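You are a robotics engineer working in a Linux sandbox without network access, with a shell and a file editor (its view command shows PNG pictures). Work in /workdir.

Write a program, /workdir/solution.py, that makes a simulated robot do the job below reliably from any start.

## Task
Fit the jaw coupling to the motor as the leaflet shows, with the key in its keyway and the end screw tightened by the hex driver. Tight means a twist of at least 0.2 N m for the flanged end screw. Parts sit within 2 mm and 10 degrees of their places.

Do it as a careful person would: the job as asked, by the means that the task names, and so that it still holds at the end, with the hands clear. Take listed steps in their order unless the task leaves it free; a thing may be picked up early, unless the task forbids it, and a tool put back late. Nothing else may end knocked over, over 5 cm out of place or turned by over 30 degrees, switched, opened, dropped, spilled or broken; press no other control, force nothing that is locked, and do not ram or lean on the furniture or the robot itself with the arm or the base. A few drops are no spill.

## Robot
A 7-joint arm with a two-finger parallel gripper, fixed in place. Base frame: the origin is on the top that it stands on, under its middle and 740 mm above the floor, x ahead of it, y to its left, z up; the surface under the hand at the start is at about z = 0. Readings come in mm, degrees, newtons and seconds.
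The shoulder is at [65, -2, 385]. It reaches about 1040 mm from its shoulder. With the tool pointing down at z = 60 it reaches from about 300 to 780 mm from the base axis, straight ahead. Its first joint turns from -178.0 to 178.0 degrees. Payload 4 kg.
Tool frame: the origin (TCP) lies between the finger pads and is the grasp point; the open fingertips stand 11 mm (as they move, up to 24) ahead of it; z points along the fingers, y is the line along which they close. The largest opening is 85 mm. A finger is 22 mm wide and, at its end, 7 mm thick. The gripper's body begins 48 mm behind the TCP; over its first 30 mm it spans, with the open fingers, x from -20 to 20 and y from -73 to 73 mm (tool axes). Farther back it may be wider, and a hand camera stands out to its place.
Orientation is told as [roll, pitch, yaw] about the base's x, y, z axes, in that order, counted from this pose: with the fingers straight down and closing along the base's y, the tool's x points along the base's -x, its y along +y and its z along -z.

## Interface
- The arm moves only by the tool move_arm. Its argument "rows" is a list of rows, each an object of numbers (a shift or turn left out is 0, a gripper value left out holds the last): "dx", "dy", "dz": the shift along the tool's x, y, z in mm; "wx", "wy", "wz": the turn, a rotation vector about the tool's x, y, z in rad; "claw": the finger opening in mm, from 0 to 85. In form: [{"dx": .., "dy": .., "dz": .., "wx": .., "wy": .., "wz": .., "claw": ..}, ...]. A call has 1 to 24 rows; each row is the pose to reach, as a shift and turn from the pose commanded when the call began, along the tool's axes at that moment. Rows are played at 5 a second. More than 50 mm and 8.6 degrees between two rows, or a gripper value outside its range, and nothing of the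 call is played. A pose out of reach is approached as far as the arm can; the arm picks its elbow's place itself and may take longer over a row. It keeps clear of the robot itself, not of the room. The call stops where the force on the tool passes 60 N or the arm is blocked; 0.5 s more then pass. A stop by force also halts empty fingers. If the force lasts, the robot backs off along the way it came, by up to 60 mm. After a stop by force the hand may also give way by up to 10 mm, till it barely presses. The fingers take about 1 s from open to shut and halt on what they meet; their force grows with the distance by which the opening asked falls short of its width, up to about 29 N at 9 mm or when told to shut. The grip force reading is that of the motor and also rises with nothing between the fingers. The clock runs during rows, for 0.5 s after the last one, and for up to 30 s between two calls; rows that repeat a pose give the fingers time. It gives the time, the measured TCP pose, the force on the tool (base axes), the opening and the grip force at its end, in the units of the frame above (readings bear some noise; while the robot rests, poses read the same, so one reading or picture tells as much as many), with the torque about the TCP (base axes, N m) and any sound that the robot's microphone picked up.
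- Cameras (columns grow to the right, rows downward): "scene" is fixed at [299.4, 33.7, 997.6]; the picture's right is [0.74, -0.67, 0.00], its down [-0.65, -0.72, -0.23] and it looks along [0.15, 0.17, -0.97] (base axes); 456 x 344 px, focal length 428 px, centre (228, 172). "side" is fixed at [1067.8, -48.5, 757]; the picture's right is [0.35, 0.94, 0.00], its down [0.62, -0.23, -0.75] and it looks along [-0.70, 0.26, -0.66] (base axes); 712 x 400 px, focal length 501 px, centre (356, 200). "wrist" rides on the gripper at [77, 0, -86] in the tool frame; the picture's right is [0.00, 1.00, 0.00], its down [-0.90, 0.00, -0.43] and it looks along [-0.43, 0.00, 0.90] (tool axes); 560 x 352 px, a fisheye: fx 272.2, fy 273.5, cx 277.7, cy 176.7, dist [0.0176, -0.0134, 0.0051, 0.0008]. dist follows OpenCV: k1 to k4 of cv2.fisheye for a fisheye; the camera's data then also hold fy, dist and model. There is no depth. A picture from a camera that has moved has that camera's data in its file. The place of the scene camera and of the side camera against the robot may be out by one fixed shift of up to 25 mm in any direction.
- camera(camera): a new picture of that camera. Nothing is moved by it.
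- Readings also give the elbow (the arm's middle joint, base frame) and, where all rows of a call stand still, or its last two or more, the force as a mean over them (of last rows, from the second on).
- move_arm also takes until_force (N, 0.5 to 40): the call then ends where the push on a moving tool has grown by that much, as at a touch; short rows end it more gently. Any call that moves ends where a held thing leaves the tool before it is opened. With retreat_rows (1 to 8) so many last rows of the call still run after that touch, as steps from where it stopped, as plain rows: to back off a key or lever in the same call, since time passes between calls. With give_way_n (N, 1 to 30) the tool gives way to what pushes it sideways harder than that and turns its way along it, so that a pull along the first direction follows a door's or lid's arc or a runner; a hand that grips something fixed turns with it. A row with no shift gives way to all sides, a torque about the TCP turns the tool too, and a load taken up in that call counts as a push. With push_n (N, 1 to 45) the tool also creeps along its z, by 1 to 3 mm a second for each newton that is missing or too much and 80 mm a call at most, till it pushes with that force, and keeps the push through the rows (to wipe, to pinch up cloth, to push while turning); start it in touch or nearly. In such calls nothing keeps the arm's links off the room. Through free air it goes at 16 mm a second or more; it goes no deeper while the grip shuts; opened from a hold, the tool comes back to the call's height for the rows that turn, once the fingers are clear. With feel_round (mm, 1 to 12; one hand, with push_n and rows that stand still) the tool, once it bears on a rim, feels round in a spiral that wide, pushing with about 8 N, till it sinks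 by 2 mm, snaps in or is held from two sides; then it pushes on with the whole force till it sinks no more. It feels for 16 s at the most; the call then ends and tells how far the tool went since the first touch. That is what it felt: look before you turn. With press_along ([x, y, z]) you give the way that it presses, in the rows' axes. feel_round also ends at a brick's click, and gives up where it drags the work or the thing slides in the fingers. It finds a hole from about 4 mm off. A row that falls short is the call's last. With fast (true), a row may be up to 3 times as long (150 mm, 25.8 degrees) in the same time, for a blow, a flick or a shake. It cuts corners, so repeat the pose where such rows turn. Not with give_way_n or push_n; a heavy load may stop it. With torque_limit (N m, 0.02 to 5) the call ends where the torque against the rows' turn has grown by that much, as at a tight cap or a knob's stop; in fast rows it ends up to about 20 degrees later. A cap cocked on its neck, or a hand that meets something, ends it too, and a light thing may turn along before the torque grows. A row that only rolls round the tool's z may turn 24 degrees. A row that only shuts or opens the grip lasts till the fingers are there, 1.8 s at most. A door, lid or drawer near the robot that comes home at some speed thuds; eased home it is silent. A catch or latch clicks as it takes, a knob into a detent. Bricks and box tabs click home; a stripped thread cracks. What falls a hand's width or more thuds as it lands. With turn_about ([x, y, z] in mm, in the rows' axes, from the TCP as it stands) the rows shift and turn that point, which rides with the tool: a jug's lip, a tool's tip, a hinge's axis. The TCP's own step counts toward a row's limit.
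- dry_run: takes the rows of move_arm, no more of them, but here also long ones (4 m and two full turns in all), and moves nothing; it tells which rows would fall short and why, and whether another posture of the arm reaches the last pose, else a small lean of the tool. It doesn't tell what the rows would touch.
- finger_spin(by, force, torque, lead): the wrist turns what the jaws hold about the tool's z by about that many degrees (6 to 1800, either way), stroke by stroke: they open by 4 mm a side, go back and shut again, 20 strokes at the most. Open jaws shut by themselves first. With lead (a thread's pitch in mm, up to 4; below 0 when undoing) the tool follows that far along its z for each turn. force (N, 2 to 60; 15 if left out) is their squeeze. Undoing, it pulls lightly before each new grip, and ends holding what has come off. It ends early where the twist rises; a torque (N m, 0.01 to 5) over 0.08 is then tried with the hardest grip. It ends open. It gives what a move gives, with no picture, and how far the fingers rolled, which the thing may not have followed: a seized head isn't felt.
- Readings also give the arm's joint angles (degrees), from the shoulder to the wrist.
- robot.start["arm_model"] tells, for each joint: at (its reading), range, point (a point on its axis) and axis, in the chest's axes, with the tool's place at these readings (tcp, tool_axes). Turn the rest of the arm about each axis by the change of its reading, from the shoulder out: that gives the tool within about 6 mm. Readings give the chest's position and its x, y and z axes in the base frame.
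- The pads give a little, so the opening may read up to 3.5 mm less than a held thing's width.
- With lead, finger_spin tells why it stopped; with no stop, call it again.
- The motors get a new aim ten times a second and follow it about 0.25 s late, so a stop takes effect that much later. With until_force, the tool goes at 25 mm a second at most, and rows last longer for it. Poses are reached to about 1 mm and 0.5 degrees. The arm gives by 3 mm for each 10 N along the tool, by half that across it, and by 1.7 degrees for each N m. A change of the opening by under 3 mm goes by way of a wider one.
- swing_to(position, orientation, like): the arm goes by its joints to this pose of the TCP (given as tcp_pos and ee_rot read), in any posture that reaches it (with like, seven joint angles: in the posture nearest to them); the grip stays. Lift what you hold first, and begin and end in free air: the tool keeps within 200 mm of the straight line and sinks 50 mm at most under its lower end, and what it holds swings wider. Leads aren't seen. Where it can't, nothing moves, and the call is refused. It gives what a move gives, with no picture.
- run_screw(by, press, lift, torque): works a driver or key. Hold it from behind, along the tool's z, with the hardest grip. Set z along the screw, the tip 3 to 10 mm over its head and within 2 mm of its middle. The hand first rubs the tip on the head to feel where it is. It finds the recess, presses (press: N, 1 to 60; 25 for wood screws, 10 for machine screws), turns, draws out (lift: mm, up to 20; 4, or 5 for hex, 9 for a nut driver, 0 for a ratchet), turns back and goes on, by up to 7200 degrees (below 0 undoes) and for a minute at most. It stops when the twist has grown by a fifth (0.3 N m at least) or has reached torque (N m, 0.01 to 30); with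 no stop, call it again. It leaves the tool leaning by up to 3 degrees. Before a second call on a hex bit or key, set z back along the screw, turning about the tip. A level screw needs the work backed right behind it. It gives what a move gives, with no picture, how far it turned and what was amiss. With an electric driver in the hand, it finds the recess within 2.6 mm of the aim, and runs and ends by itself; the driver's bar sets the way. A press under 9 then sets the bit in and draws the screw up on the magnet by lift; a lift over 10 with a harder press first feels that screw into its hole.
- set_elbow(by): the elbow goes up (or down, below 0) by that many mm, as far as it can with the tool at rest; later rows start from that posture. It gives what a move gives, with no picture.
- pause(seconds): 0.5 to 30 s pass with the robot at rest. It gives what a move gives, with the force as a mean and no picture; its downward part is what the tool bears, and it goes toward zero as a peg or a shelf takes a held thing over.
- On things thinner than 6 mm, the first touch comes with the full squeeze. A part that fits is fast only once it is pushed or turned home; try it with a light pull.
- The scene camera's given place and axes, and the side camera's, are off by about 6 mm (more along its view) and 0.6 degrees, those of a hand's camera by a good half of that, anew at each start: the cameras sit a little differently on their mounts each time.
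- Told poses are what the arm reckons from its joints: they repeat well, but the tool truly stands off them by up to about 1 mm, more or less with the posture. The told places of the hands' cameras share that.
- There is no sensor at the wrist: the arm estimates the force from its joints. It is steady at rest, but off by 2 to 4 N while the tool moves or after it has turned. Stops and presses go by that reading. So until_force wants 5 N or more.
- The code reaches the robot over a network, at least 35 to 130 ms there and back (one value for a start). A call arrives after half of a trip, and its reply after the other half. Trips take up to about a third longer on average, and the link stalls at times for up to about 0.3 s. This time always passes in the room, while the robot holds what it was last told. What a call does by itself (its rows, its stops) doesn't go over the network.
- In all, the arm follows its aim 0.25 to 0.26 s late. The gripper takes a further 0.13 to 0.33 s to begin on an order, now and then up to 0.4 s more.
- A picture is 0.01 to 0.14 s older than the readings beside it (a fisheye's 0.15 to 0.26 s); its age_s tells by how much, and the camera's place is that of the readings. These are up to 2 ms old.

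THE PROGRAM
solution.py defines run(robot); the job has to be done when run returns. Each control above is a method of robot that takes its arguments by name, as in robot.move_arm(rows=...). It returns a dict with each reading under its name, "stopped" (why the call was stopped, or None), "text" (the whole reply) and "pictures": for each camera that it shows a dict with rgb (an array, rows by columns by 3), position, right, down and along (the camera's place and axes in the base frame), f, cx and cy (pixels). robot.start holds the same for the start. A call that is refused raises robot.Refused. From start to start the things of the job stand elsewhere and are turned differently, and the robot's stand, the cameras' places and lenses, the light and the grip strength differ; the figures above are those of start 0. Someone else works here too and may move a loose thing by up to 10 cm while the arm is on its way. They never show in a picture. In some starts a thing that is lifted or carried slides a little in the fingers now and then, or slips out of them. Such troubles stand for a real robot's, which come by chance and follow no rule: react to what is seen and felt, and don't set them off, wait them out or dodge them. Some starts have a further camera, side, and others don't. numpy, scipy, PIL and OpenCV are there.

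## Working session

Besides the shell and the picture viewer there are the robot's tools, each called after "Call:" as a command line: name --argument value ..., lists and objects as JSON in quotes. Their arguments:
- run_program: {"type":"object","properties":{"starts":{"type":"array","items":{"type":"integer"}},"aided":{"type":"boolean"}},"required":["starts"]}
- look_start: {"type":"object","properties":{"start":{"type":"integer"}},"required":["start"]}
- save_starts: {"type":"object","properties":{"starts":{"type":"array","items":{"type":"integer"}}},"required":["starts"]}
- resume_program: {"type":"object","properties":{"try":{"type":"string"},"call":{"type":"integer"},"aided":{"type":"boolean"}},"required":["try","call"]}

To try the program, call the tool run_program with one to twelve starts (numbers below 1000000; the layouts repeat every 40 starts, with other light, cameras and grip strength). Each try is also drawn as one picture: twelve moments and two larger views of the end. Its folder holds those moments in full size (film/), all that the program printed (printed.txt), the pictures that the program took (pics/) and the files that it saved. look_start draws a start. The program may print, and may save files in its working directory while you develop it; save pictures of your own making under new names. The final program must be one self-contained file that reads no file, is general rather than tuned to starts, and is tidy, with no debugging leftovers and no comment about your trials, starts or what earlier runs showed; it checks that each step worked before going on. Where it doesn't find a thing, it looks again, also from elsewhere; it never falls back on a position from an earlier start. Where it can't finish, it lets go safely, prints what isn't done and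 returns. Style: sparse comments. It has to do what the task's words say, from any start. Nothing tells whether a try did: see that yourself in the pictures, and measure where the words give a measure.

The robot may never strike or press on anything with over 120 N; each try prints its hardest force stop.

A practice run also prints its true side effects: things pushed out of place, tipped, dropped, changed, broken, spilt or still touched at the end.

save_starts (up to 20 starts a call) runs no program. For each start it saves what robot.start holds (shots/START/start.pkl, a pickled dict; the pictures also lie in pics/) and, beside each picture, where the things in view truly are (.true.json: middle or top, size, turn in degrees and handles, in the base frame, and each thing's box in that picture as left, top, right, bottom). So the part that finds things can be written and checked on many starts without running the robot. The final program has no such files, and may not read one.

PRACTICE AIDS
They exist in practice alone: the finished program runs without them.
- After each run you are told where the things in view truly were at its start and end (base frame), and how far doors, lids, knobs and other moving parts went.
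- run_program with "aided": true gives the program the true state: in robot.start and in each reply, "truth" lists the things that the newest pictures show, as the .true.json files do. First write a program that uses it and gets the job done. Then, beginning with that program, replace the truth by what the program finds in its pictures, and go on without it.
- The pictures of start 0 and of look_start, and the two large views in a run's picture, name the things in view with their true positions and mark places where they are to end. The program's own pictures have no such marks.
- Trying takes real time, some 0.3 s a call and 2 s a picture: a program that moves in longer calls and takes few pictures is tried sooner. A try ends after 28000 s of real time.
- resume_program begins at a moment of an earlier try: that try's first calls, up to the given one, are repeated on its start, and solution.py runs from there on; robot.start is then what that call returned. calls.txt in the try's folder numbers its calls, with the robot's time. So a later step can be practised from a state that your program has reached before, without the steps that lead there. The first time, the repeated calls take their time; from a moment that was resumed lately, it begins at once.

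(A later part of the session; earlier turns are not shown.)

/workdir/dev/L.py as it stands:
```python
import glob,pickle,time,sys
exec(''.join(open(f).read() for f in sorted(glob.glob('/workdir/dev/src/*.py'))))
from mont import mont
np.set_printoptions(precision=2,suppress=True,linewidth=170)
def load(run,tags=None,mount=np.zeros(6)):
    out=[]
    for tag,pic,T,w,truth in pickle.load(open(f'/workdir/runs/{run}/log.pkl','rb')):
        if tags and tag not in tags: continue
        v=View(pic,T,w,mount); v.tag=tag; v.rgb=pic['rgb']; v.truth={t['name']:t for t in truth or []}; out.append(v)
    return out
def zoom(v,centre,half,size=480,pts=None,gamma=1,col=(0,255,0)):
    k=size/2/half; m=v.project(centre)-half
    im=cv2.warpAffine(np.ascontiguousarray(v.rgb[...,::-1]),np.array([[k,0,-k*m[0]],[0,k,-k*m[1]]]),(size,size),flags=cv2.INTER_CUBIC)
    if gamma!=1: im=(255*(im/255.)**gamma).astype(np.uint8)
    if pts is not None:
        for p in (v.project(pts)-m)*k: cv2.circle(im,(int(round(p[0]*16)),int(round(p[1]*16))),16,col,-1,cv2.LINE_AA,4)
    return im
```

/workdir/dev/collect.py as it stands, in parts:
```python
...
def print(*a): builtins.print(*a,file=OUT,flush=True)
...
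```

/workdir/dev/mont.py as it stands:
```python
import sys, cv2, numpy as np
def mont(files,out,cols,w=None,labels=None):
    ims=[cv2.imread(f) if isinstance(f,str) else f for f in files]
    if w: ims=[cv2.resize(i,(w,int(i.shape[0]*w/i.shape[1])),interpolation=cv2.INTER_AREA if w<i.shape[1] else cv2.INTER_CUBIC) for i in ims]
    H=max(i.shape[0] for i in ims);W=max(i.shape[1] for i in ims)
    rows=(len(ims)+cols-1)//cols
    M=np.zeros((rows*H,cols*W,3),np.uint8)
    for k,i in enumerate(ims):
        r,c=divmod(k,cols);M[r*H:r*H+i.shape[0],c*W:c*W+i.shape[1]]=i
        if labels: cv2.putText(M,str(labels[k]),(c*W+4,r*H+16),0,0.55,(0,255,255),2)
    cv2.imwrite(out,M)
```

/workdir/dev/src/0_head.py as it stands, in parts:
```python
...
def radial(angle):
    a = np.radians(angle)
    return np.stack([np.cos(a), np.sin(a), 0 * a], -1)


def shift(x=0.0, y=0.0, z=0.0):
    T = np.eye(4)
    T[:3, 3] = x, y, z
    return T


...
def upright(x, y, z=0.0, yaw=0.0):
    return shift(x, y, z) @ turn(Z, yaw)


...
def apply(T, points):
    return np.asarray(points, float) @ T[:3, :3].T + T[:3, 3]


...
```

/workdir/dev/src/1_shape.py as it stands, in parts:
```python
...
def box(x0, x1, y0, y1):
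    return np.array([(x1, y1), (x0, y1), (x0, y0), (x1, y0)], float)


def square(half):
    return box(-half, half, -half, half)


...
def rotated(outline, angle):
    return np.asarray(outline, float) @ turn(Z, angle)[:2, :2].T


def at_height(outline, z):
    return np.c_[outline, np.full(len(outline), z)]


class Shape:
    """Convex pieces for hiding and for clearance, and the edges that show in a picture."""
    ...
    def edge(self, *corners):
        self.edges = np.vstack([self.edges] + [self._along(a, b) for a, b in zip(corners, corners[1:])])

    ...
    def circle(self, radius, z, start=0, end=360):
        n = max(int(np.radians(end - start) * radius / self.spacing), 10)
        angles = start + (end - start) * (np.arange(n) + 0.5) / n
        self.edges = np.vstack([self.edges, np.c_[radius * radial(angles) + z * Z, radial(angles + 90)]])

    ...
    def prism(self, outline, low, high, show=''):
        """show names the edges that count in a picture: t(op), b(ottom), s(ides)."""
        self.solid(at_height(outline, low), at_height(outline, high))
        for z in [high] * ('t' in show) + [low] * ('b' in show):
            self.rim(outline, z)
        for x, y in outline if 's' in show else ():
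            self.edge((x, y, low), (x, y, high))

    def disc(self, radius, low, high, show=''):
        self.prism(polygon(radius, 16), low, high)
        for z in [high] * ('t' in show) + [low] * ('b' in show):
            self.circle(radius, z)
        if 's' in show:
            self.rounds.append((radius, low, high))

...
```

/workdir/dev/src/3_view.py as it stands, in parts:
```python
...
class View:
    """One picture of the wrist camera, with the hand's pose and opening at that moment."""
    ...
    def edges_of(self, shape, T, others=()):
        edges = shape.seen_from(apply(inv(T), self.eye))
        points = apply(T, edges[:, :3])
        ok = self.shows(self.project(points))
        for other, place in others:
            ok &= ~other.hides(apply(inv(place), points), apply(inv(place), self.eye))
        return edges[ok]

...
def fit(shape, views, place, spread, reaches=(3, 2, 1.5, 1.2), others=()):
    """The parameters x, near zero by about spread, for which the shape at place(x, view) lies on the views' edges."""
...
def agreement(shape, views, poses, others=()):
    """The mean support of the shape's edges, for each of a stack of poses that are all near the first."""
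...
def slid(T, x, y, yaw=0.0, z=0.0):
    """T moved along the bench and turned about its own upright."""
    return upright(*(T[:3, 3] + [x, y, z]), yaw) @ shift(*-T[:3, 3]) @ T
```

```bash
cd /workdir/dev; cat > src/2_things.py <<'EOF'

# ---------------------------------------------------------------- the things, each upright on z = 0

SHAFT_TOP = 143.5


def motor_shape():
    """The keyway faces -y, away from the terminal box."""
    s = Shape(4)
    s.prism(square(65.4), 0, 6, 't')
    s.disc(50, 6, 96)
    s.prism(box(-25, 25, 44, 72), 36, 79)
    s.prism(square(48.2), 95, 112, 't')
    s.prism(square(44.25), 112, 116.1, 't')
    s.disc(30.2, 116, 116.9, 't')
    s.disc(9.5, 117, SHAFT_TOP)
    s.circle(9.5, SHAFT_TOP, -60, 240)
    s.circle(3.2, SHAFT_TOP)
    return s


def add_jaws(s, first, low, high, show):
    jaw = np.vstack([27.5 * radial(np.array([-14, 0, 14])), 17 * radial(np.array([14, -14]))])[:, :2]
    for k in range(3):
        s.prism(rotated(jaw, first + 120 * k), low, high, show)


def hub_shape():
    s = Shape(2)
    s.disc(27.5, 0, 25, 'bs')
    for k in range(3):
        s.circle(27.5, 25, 104 + 120 * k, 196 + 120 * k)
    s.circle(9.8, 25, -65, 245)
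    s.edge(*at_height([(3.6, -9.2), (3.6, -12.7), (-3.6, -12.7), (-3.6, -9.2)], 25))
    add_jaws(s, 90, 25, 39, 'ts')
    return s


def pump_hub_shape():
    s = Shape(2)
    s.disc(27.5, 14, 39, 'ts')
    for k in range(3):
        s.circle(27.5, 14, 44 + 120 * k, 136 + 120 * k)
    s.circle(9.5, 39)
    add_jaws(s, 30, 0, 14, 'bs')
    return s


def spider_shape():
    s = Shape(2)
    s.disc(15.2, 0, 15)
    s.circle(12.7, 15)
    arm = [(14.6, -4.2), (26.3, -4.8), (26.3, 4.8), (14.6, 4.2)]
    for k in range(6):
        s.prism(rotated(arm, 60 * k), 0, 15)
        for z in (0, 15):
            s.edge(*at_height(rotated(arm, 60 * k), z))
    return s


def key_shape():
    s = Shape(1.2)
    s.prism(square(3), 0, 24, 'tbs')
    return s


def screw_shape():
    s = Shape(1.5)
    s.disc(3, 0, 15, 'bs')
    s.disc(12, 15, 16.5, 't')
    s.disc(5, 16.5, 22.5, 'ts')
    s.circle(2.7, 22.5)
    return s


def driver_shape():
    s = Shape(2)
    s.disc(2.7, 0, 70, 'bs')
    s.disc(11.8, 76, 130, 's')
    s.disc(9.2, 70, 134, 'tb')
    return s


def stand_shape():
    s = Shape(3)
    s.prism(box(-135, 25, -22.5, 22.5), 0, 12, 't')
    s.disc(8.5, 12, 34, 'ts')
    return s


MOTOR = motor_shape()
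HUB, PUMP, SPIDER, KEY, SCREW, DRIVER, STAND = hub_shape(), pump_hub_shape(), spider_shape(), key_shape(), screw_shape(), driver_shape(), stand_shape()

EOF
cat >> L.py <<'EOF'
M0=np.array([1.88,0.43,-3.8,-0.49,0.23,-0.3])
def xload(run,name,w=85):
    pic,(p,R)=pickle.load(open(f'/workdir/runs/{run}_start0/x_{name}.pkl','rb')); T=shift(*p); T[:3,:3]=R
    v=View(pic,T,w,M0); v.rgb=pic['rgb']; v.tag=name; return v
def over(v,shape,T,half,size=480,gamma=1,others=()):
    return zoom(v,apply(T,shape.points.mean(0)),half,size,apply(T,v.edges_of(shape,T,others)[:,:3]),gamma)
EOF
ls ../runs/00[5-9]*/x_*.pkl ../runs/010*/x_*.pkl | sed 's/.*runs\///; s/_start0\/x_/:/; s/.pkl//' | tr '\n' ' '; python - <<'EOF'
from L import *
ims=[]
def test(shape,T,views,half,g=1):
    x=fit(shape,views,lambda x,v:slid(T,*x),[3,3,3,1]); print(x,[round(agreement(shape,[v],slid(T,*x)[None])[0],2) for v in views])
    for v in views: ims.append(over(v,shape,slid(T,*x),half,gamma=g))
test(HUB,upright(679,181,0,-7),[xload('005',n) for n in('hub0a','hub1a')],66)
test(HUB,upright(679,181,0,-7),[xload('006',n,75) for n in('h0','h1')],66)
test(SPIDER,upright(467,309,0,-19),[xload('005',n) for n in('spi0a','spi0b')]+[xload('016',n,66) for n in('p0','p1')],60)
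test(PUMP,upright(265,246,0,-143),[xload('005',n) for n in('pump0a','pump0b','pump1a','pump1b')],70,0.7)
mont(ims,'/tmp/m1.png',4)
EOF
```

```text
005:drv0 005:hub0a 005:hub1a 005:key0a 005:m0 005:ma0 005:ma1 005:ma2 005:ma3 005:ma4 005:ma5 005:mb0 005:mb1 005:mb2 005:mb3 005:mb4 005:mb5 005:pump0a 005:pump0b 005:pump1a 005:pump1b 005:screw0 005:spi0a 005:spi0b 005:spi1a 005:spi1b 006:h0 006:h1 006:h2 006:h3 006:h4 006:h5 006:h6 006:h7 006:h8 006:h9 006:k0 007:k1 007:k10 007:k2 007:k3 007:k4 007:k5 007:k6 007:k7 007:k8 007:k9 008:d0 008:d1 008:d2 008:d3 008:d4 008:s0 008:s1 008:s2 008:s3 008:s4 008:s5 009:s0 009:s1 009:s2 009:s3 009:s4 009:s5 009:s6 010:d0 010:d1 010:d2 010:d3 [-0.26  0.29 -0.16 -1.1 ] [np.float64(0.71), np.float64(0.73)]
[-1.13  0.27  0.11 -0.33] [np.float64(0.78), np.float64(0.76)]
[-0.23  0.43 -0.49  0.62] [np.float64(0.94), np.float64(0.95), np.float64(0.94), np.float64(0.86)]
[-0.71  0.15 -0.34 -0.04] [np.float64(0.83), np.float64(0.75), np.float64(0.88), np.float64(0.77)]
```

View /tmp/m1.png

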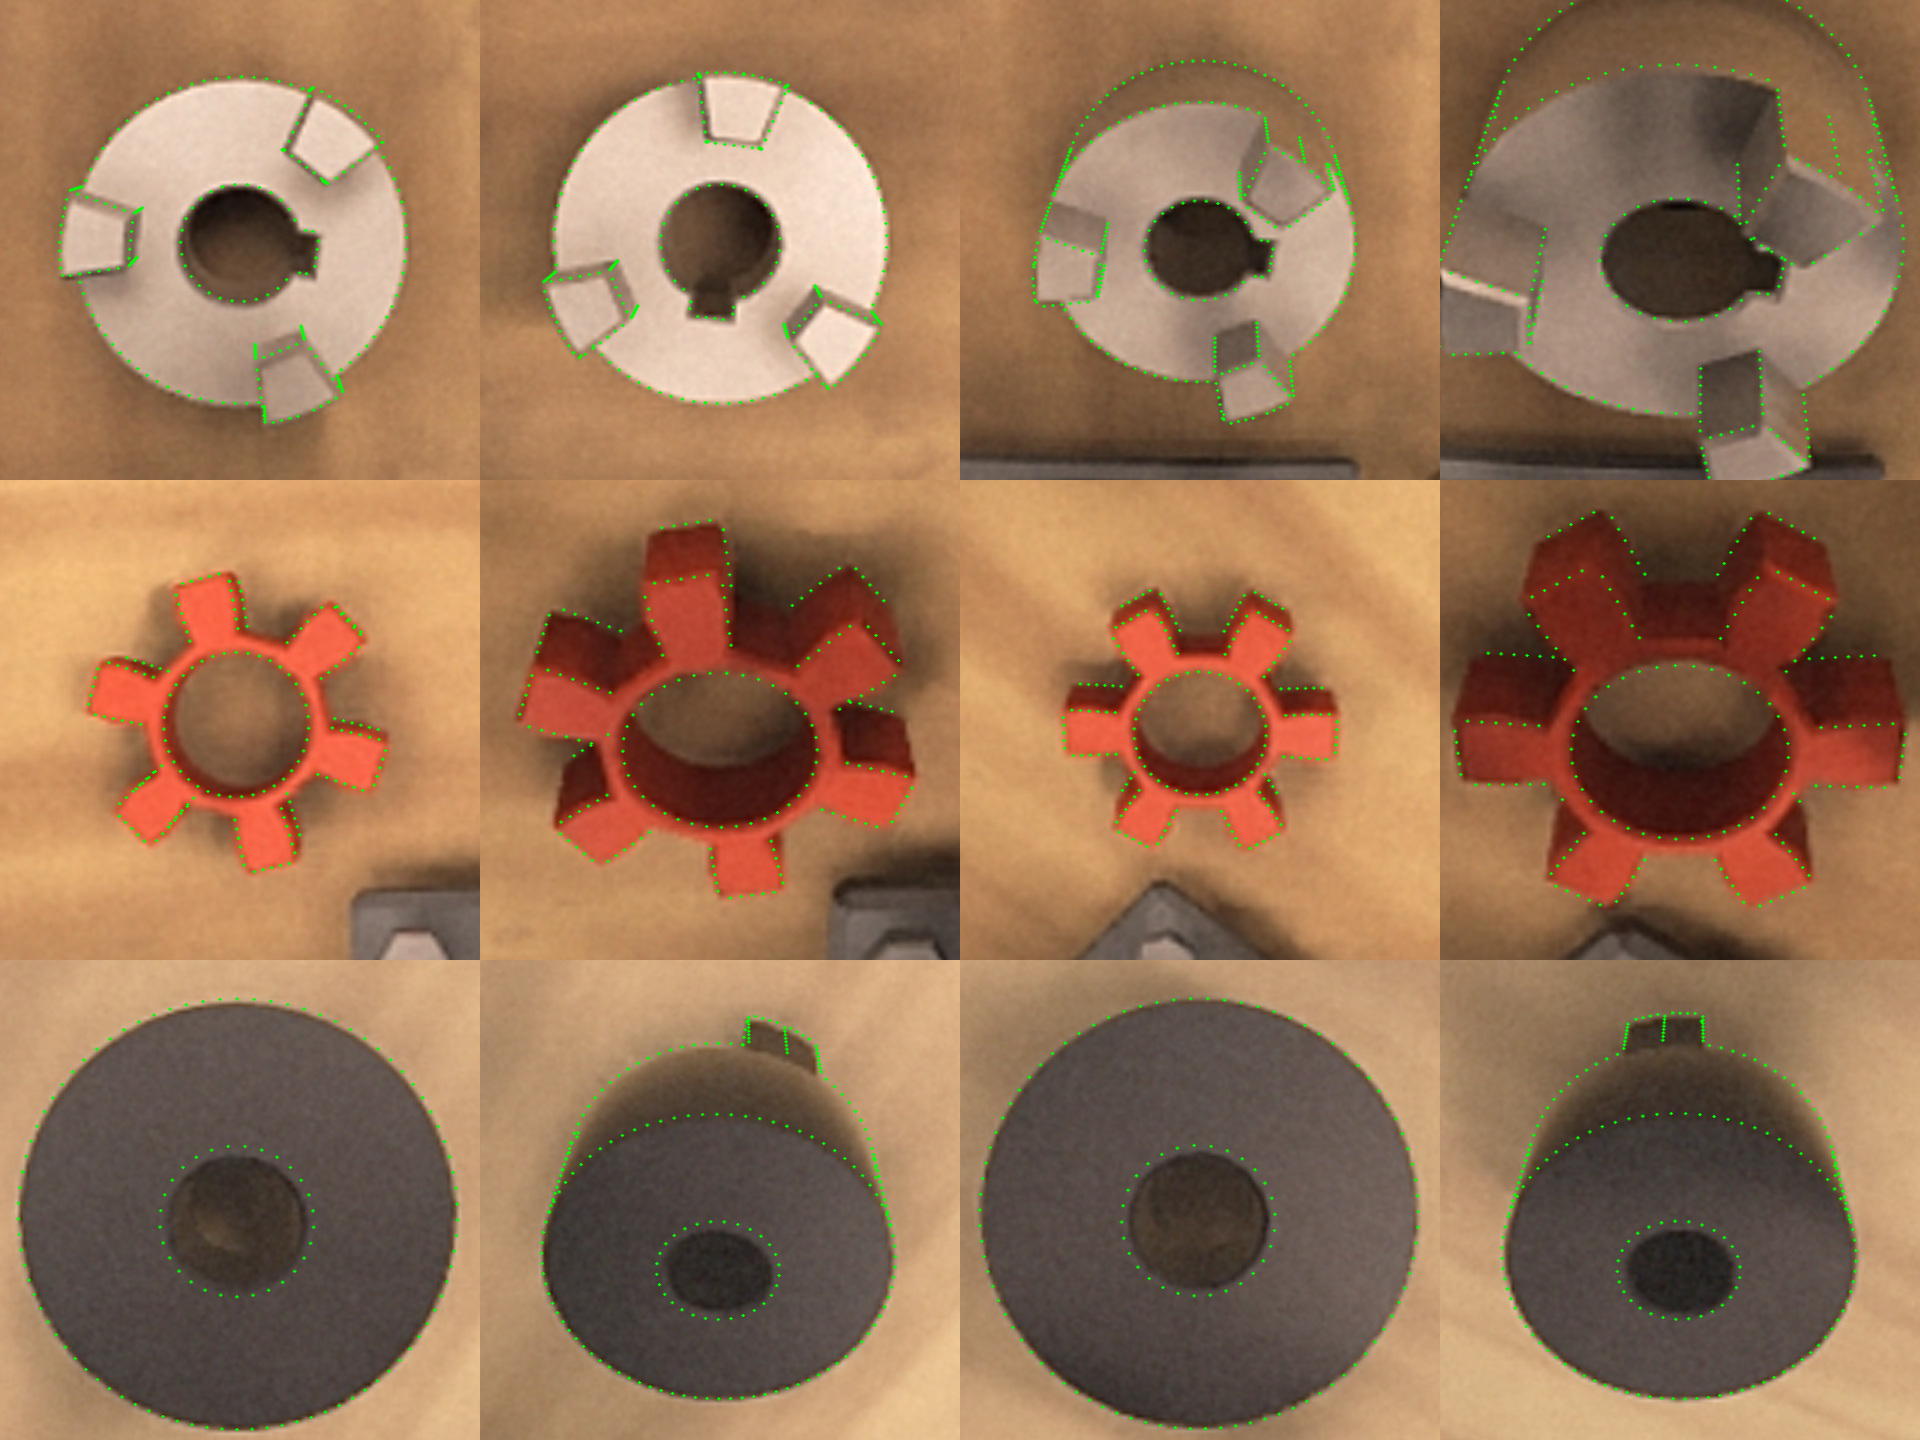

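```bash
cd /workdir/dev; python - <<'EOF'
p='src/2_things.py'; s=open(p).read()
s=s.replace("s.circle(9.5, 39)","s.circle(8.5, 39)")
a=s.index("def add_jaws"); b=s.index("def hub_shape")
s=s[:a]+'''def add_jaws(s, first, root, end):
    """Three jaws that reach from the height root to the height end."""
    for k in range(3):
        middle = first + 120 * k
        corners = np.vstack([27.5 * radial(middle + np.array([-14, 14])), 17 * radial(middle + np.array([14, -14]))])
        s.prism(corners[:, :2], min(root, end), max(root, end), 's')
        s.edge(*(corners[[1, 2, 3, 0]] + end * Z))
        s.circle(27.3, end, middle - 13, middle + 13)
        s.circle(27.4, root, middle + 14, middle + 106)


'''+s[b:]
s=s.replace('''    for k in range(3):
        s.circle(27.5, 25, 104 + 120 * k, 196 + 120 * k)
''','').replace('''    for k in range(3):
        s.circle(27.5, 14, 44 + 120 * k, 136 + 120 * k)
''','').replace("add_jaws(s, 90, 25, 39, 'ts')","add_jaws(s, 90, 25, 39)").replace("add_jaws(s, 30, 0, 14, 'bs')","add_jaws(s, 30, 14, 0)")
s=s.replace("[(14.6, -4.2), (26.3, -4.8), (26.3, 4.8), (14.6, 4.2)]","[(14.8, -3.8), (20.5, -5.0), (26.2, -4.8), (26.2, 4.8), (20.5, 5.0), (14.8, 3.8)]")
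open(p,'w').write(s)
p='src/1_shape.py'; s=open(p).read()
s=s.replace("n = max(int(np.radians(end - start) * radius / self.spacing), 10)","n = int(np.radians(end - start) * max(radius / self.spacing, 1.6)) + 1")
open(p,'w').write(s)
EOF
grep -h "^shot" ../runs/007_start0/printed.txt ../runs/009_start0/printed.txt ../runs/010_start0/printed.txt | cut -c1-200;  python - <<'EOF'
from L import *
ims=[]
def test(shape,T,views,half,g=1,sp=[3,3,3,1]):
    x=fit(shape,views,lambda x,v:slid(T,*x),sp); print(x,[float(round(agreement(shape,[v],slid(T,*x)[None])[0],2)) for v in views])
    for v in views: ims.append(over(v,shape,slid(T,*x),half,gamma=g))
test(KEY,upright(606,124,0,-127),[xload('007',n,30) for n in('k1','k2')],25)
for n in ('k4','k6'):
    v=xload('007',n,6); ims.append(zoom(v,apply(v.hand,[0,0,25]),35))
test(SCREW,upright(749,365,0),[xload('009',n,30) for n in('s0','s1')],35,0.7)
for n in ('s3','s4'):
    v=xload('009',n,9); ims.append(zoom(v,apply(v.hand,[0,0,25]),40,gamma=0.7))
test(DRIVER,upright(864,217,4),[xload('010',n,50) for n in('d0',)],110)
for n in ('d4','d5'):
    v=xload('011',n,23); ims.append(zoom(v,apply(v.hand,[46,0,105]),30,gamma=0.6))
v=xload('014','v0',23); ims.append(zoom(v,apply(v.hand,[0,0,60]),90,gamma=0.6))
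mont(ims,'/tmp/m1.png',4)
EOF
```

```text
shot k1 [605.9, 123.9, 59.9] [0.0, -0.1, 143.1] [('shaft key', [606.0, 124.0, 12.0], -127.0, 0)]
shot k2 [605.5, 124.0, 40.6] [-0.2, 0.3, 142.6] [('shaft key', [606.0, 124.0, 12.0], -127.0, 0)]
shot k3 [605.5, 124.0, 40.6] [-0.2, 0.3, 142.6] [('shaft key', [606.0, 124.0, 12.0], -127.0, 0)]
shot k4 [550.7, 201.1, 205.1] [-0.2, 0.3, 90.2] [('shaft key', [551.0, 201.0, 176.0], -179.0, 0)]
shot k5 [550.4, 201.5, 190.1] [-0.2, 0.3, 90.2] [('shaft key', [550.0, 201.0, 161.0], -179.0, 0)]
shot k6 [549.8, 201.2, 176.0] [-0.1, 0.2, 90.2] [('shaft key', [550.0, 201.0, 147.0], -179.0, 0)]
shot k7 [549.8, 201.1, 176.4] [-0.2, 0.3, 90.2] [('shaft key', [550.0, 201.0, 131.0], -179.0, 0)]
shot k8 [549.6, 200.4, 198.0] [-0.2, 0.3, 90.2] [('shaft key', [550.0, 201.0, 131.0], 177.0, 0)]
shot k9 [550.3, 201.2, 170.8] [-0.6, -0.1, 90.2] [('shaft key', [550.0, 201.0, 131.0], 179.0, 0)]
shot k10 [549.9, 266.3, 191.5] [-0.2, 0.2, 90.1] [('shaft key', [550.0, 200.0, 131.0], -177.0, 0)]
shot s0 [747.4, 363.8, 44.2] [0.0, 16.3, -152.0] [('flanged end screw', [749.0, 365.0, 11.0], -80.0, 0)]
shot s1 [747.4, 363.8, 44.1] [0.0, 16.2, -152.0] [('flanged end screw', [750.0, 365.0, 12.0], -65.0, 1)]
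shot s2 [547.1, 209.6, 204.3] [-0.2, 16.4, -172.3] [('flanged end screw', [550.0, 210.0, 172.0], -85.0, 1)]
shot s3 [547.4, 209.3, 190.7] [-0.2, 16.5, -172.4] [('flanged end screw', [550.0, 210.0, 159.0], -85.0, 1)]
shot s4 [547.9, 209.5, 179.6] [0.1, 16.1, -171.8] [('flanged end screw', [550.0, 210.0, 147.0], -84.0, 0)]
shot s5 [547.9, 209.7, 178.9] [0.1, 16.2, -171.8] [('flanged end screw', [550.0, 210.0, 147.0], -84.0, 0)]
shot s6 [548.0, 209.7, 208.0] [0.1, 16.1, -171.8] [('flanged end screw', [550.0, 210.0, 147.0], -84.0, 0)]
shot d0 [860.9, 217.1, 168.6] [0.1, -24.4, -0.1] [('flanged end screw', [550.0, 210.0, 147.0], -84.0, 0), ('hex driver', [864.0, 217.0, 71.0], -15.0, 0)]
shot d1 [861.3, 217.7, 122.8] [-0.3, -24.1, 0.6] [('flanged end screw', [550.0, 210.0, 147.0], -84.0, 0), ('hex driver', [864.0, 217.0, 71.0], -15.0, 0)]
shot d2 [861.3, 217.7, 123.0] [-0.3, -24.1, 0.6] [('flanged end screw', [550.0, 210.0, 147.0], -84.0, 0), ('hex driver', [864.0, 217.0, 71.0], -15.0, 0)]
shot d3 [860.9, 217.3, 167.8] [-0.3, -24.1, 0.6] [('flanged end screw', [550.0, 210.0, 147.0], -84.0, 0), ('hex driver', [864.0, 217.0, 116.0], -15.0, 0)]
[-0.2   0.13  0.42  0.16] [0.57, 0.72]
[-0.32  0.52  0.   -0.09] [0.76, 0.47]
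[ 0.19  1.14 -0.    0.45] [0.78]
```

```bash
cd /workdir; wc -l dev/src/*.py dev/*.py; cat dev/src/0_head.py dev/src/1_shape.py dev/src/2_things.py
```

```text
   79 dev/src/0_head.py
  110 dev/src/1_shape.py
   94 dev/src/2_things.py
  172 dev/src/3_view.py
   42 dev/src/4_find.py
  104 dev/src/5_arm.py
   23 dev/L.py
   31 dev/ba0.py
   14 dev/col.py
   34 dev/collect.py
   18 dev/e1.py
   17 dev/e10.py
   19 dev/e11.py
   11 dev/e12.py
   22 dev/e2.py
   25 dev/e3.py
   20 dev/e4.py
   25 dev/e5.py
   13 dev/e6.py
   19 dev/e7.py
   14 dev/e8.py
   18 dev/e9.py
   51 dev/explib.py
   17 dev/f1.py
   47 dev/fit0.py
   50 dev/geo.py
   19 dev/kin.py
   20 dev/lay.py
   11 dev/mont.py
   11 dev/o1.py
   21 dev/o2.py
   22 dev/ov.py
    8 dev/summ.py
   12 dev/t1.py
   25 dev/t2.py
   32 dev/t3.py
   29 dev/t4.py
    6 dev/turn.py
 1305 total
"""Fits a jaw coupling to a motor: hub, key, end screw, spider, pump hub. Units: mm, degrees, N."""
from functools import lru_cache
from itertools import product

import cv2
import numpy as np
from scipy.spatial import ConvexHull
from scipy.spatial.transform import Rotation

X, Y, Z = np.eye(3)
inv = np.linalg.inv
norm = np.linalg.norm


class Trouble(Exception):
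    """A step did not work."""


# ---------------------------------------------------------------- geometry

def wrap(angle, period=360):
    return (angle + period / 2) % period - period / 2


def heading(v):
    return np.degrees(np.arctan2(v[1], v[0]))


def radial(angle):
    a = np.radians(angle)
    return np.stack([np.cos(a), np.sin(a), 0 * a], -1)


def shift(x=0.0, y=0.0, z=0.0):
    T = np.eye(4)
    T[:3, 3] = x, y, z
    return T


def turn(axis, angle):
    T = np.eye(4)
    T[:3, :3] = cv2.Rodrigues(np.asarray(axis, float) * np.radians(angle))[0]
    return T


def upright(x, y, z=0.0, yaw=0.0):
    return shift(x, y, z) @ turn(Z, yaw)


def nudge(x):
    return shift(*x[:3]) @ turn(x[3:6], 1)


def apply(T, points):
    return np.asarray(points, float) @ T[:3, :3].T + T[:3, 3]


def angle_between(a, b):
    return np.degrees(np.arccos(np.clip(a @ b / (norm(a) * norm(b)), -1, 1)))


def turned(A, B):
    return np.degrees(Rotation.from_matrix(A[:3, :3].T @ B[:3, :3]).magnitude())


def hand_frame(pose):
    """pose is x, y, z, yaw, tilt. The fingers close level; a positive tilt lowers the camera's side."""
    return upright(*pose[:4]) @ turn(Y, 180 - pose[4])


def hand_pose(T):
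    yaw = heading(T[:3, 1]) - 90
    return np.r_[T[:3, 3], yaw, np.degrees(np.arctan2(T[:3, 2] @ radial(yaw), -T[2, 2]))]


def fingertip(width):
    """How far the fingertips stand ahead of the TCP."""
    return np.sqrt(57.15 ** 2 - (width / 2 - 5) ** 2) - 32.1


# ---------------------------------------------------------------- shapes

def box(x0, x1, y0, y1):
    return np.array([(x1, y1), (x0, y1), (x0, y0), (x1, y0)], float)


def square(half):
    return box(-half, half, -half, half)


def polygon(radius, corners, start=0.0):
    return radius * radial(start + np.arange(corners) * 360 / corners)[:, :2]


def rotated(outline, angle):
    return np.asarray(outline, float) @ turn(Z, angle)[:2, :2].T


def at_height(outline, z):
    return np.c_[outline, np.full(len(outline), z)]


class Shape:
    """Convex pieces for hiding and for clearance, and the edges that show in a picture."""

    def __init__(self, spacing):
        self.spacing = spacing
        self.hulls, self.pieces, self.rounds = [], [], []
        self.points, self.edges = np.zeros((0, 3)), np.zeros((0, 6))

    def _along(self, a, b):
        a, b = np.array(a, float), np.array(b, float)
        n = int(norm(b - a) / self.spacing) + 1
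        return np.c_[a + (b - a) * (np.arange(n)[:, None] + 1) / (n + 1), np.tile((b - a) / norm(b - a), (n, 1))]

    def edge(self, *corners):
        self.edges = np.vstack([self.edges] + [self._along(a, b) for a, b in zip(corners, corners[1:])])

    def rim(self, outline, z):
        self.edge(*at_height(np.vstack([outline, outline[:1]]), z))

    def circle(self, radius, z, start=0, end=360):
        n = int(np.radians(end - start) * max(radius / self.spacing, 1.6)) + 1
        angles = start + (end - start) * (np.arange(n) + 0.5) / n
        self.edges = np.vstack([self.edges, np.c_[radius * radial(angles) + z * Z, radial(angles + 90)]])

    def solid(self, bottom, top):
        corners = np.vstack([bottom, top])
        self.hulls.append(np.unique(ConvexHull(corners).equations.round(4), axis=0))
        pairs = [*zip(bottom, top), *zip(corners, np.vstack([np.roll(bottom, 1, 0), np.roll(top, 1, 0)]))]
        self.pieces.append(np.vstack([corners] + [self._along(a, b)[:, :3] for a, b in pairs]))
        self.points = np.vstack(self.pieces)

    def prism(self, outline, low, high, show=''):
        """show names the edges that count in a picture: t(op), b(ottom), s(ides)."""
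        self.solid(at_height(outline, low), at_height(outline, high))
        for z in [high] * ('t' in show) + [low] * ('b' in show):
            self.rim(outline, z)
        for x, y in outline if 's' in show else ():
            self.edge((x, y, low), (x, y, high))

    def disc(self, radius, low, high, show=''):
        self.prism(polygon(radius, 16), low, high)
        for z in [high] * ('t' in show) + [low] * ('b' in show):
            self.circle(radius, z)
        if 's' in show:
            self.rounds.append((radius, low, high))

    def distance(self, points):
        return np.min([(points @ h[:, :3].T + h[:, 3]).max(1) for h in self.hulls], axis=0)

    def hides(self, points, eye, margin=-0.3):
        hidden = np.zeros(len(points), bool)
        for h in self.hulls:
            here = points @ h[:, :3].T + h[:, 3] - margin
            slope = h[:, :3] @ eye + h[:, 3] - margin - here + 1e-9
            crossing = -here / slope
            hidden |= np.where(slope < 0, crossing, 0).max(1).clip(0) < np.where(slope > 0, crossing, 1).min(1).clip(None, 1)
        return hidden

    def seen_from(self, eye):
        edges = [self.edges]
        for radius, low, high in self.rounds:
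            if norm(eye[:2]) > radius + 1:
                half = np.degrees(np.arccos(radius / norm(eye[:2])))
                for foot in radius * radial(heading(eye) + np.array([-half, half])):
                    edges.append(self._along(foot + low * Z, foot + high * Z))
        edges = np.vstack(edges)
        return edges[~self.hides(edges[:, :3], eye)]


@lru_cache(maxsize=None)
def hand_shape(width):
    s = Shape(9)
    pad, tip = width / 2, fingertip(width)
    for side in (1, -1):
        def slab(half, *outline):
            s.solid(*([(x, side * y, z) for y, z in outline] for x in (-half, half)))

        slab(11, (pad, tip), (pad + 7, tip), (pad + 7, tip - 38), (pad, tip - 38))
        slab(11, (pad + 7, tip - 6), (pad + 13, tip - 9), (pad + 14, tip - 38), (pad + 7, tip - 38))
        slab(20, (pad + 1, tip - 38), (pad + 27, tip - 36), (max(pad + 31, 60), tip - 55), (73 - (85 - width) * 0.1, -62),
             (73 - (85 - width) * 0.1, -100), (6, -100), (6, -72))
    s.disc(40, -140, -72)
    s.disc(48, -350, -135)
    s.prism(box(40, 108, -17, 17), -125, -76)
    s.prism(box(35, 80, -47, 47), -190, -140)
    return s


# ---------------------------------------------------------------- the things, each upright on z = 0

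SHAFT_TOP = 143.5


def motor_shape():
    """The keyway faces -y, away from the terminal box."""
    s = Shape(4)
    s.prism(square(65.4), 0, 6, 't')
    s.disc(50, 6, 96)
    s.prism(box(-25, 25, 44, 72), 36, 79)
    s.prism(square(48.2), 95, 112, 't')
    s.prism(square(44.25), 112, 116.1, 't')
    s.disc(30.2, 116, 116.9, 't')
    s.disc(9.5, 117, SHAFT_TOP)
    s.circle(9.5, SHAFT_TOP, -60, 240)
    s.circle(3.2, SHAFT_TOP)
    return s


def add_jaws(s, first, root, end):
    """Three jaws that reach from the height root to the height end."""
    for k in range(3):
        middle = first + 120 * k
        corners = np.vstack([27.5 * radial(middle + np.array([-14, 14])), 17 * radial(middle + np.array([14, -14]))])
        s.prism(corners[:, :2], min(root, end), max(root, end), 's')
        s.edge(*(corners[[1, 2, 3, 0]] + end * Z))
        s.circle(27.3, end, middle - 13, middle + 13)
        s.circle(27.4, root, middle + 14, middle + 106)


def hub_shape():
    s = Shape(2)
    s.disc(27.5, 0, 25, 'bs')
    s.circle(9.8, 25, -65, 245)
    s.edge(*at_height([(3.6, -9.2), (3.6, -12.7), (-3.6, -12.7), (-3.6, -9.2)], 25))
    add_jaws(s, 90, 25, 39)
    return s


def pump_hub_shape():
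    s = Shape(2)
    s.disc(27.5, 14, 39, 'ts')
    s.circle(8.5, 39)
    add_jaws(s, 30, 14, 0)
    return s


def spider_shape():
    s = Shape(2)
    s.disc(15.2, 0, 15)
    s.circle(12.7, 15)
    arm = [(14.8, -3.8), (20.5, -5.0), (26.2, -4.8), (26.2, 4.8), (20.5, 5.0), (14.8, 3.8)]
    for k in range(6):
        s.prism(rotated(arm, 60 * k), 0, 15)
        for z in (0, 15):
            s.edge(*at_height(rotated(arm, 60 * k), z))
    return s


def key_shape():
    s = Shape(1.2)
    s.prism(square(3), 0, 24, 'tbs')
    return s


def screw_shape():
    s = Shape(1.5)
    s.disc(3, 0, 15, 'bs')
    s.disc(12, 15, 16.5, 't')
    s.disc(5, 16.5, 22.5, 'ts')
    s.circle(2.7, 22.5)
    return s


def driver_shape():
    s = Shape(2)
    s.disc(2.7, 0, 70, 'bs')
    s.disc(11.8, 76, 130, 's')
    s.disc(9.2, 70, 134, 'tb')
    return s


def stand_shape():
    s = Shape(3)
    s.prism(box(-135, 25, -22.5, 22.5), 0, 12, 't')
    s.disc(8.5, 12, 34, 'ts')
    return s


MOTOR = motor_shape()
HUB, PUMP, SPIDER, KEY, SCREW, DRIVER, STAND = hub_shape(), pump_hub_shape(), spider_shape(), key_shape(), screw_shape(), driver_shape(), stand_shape()
```

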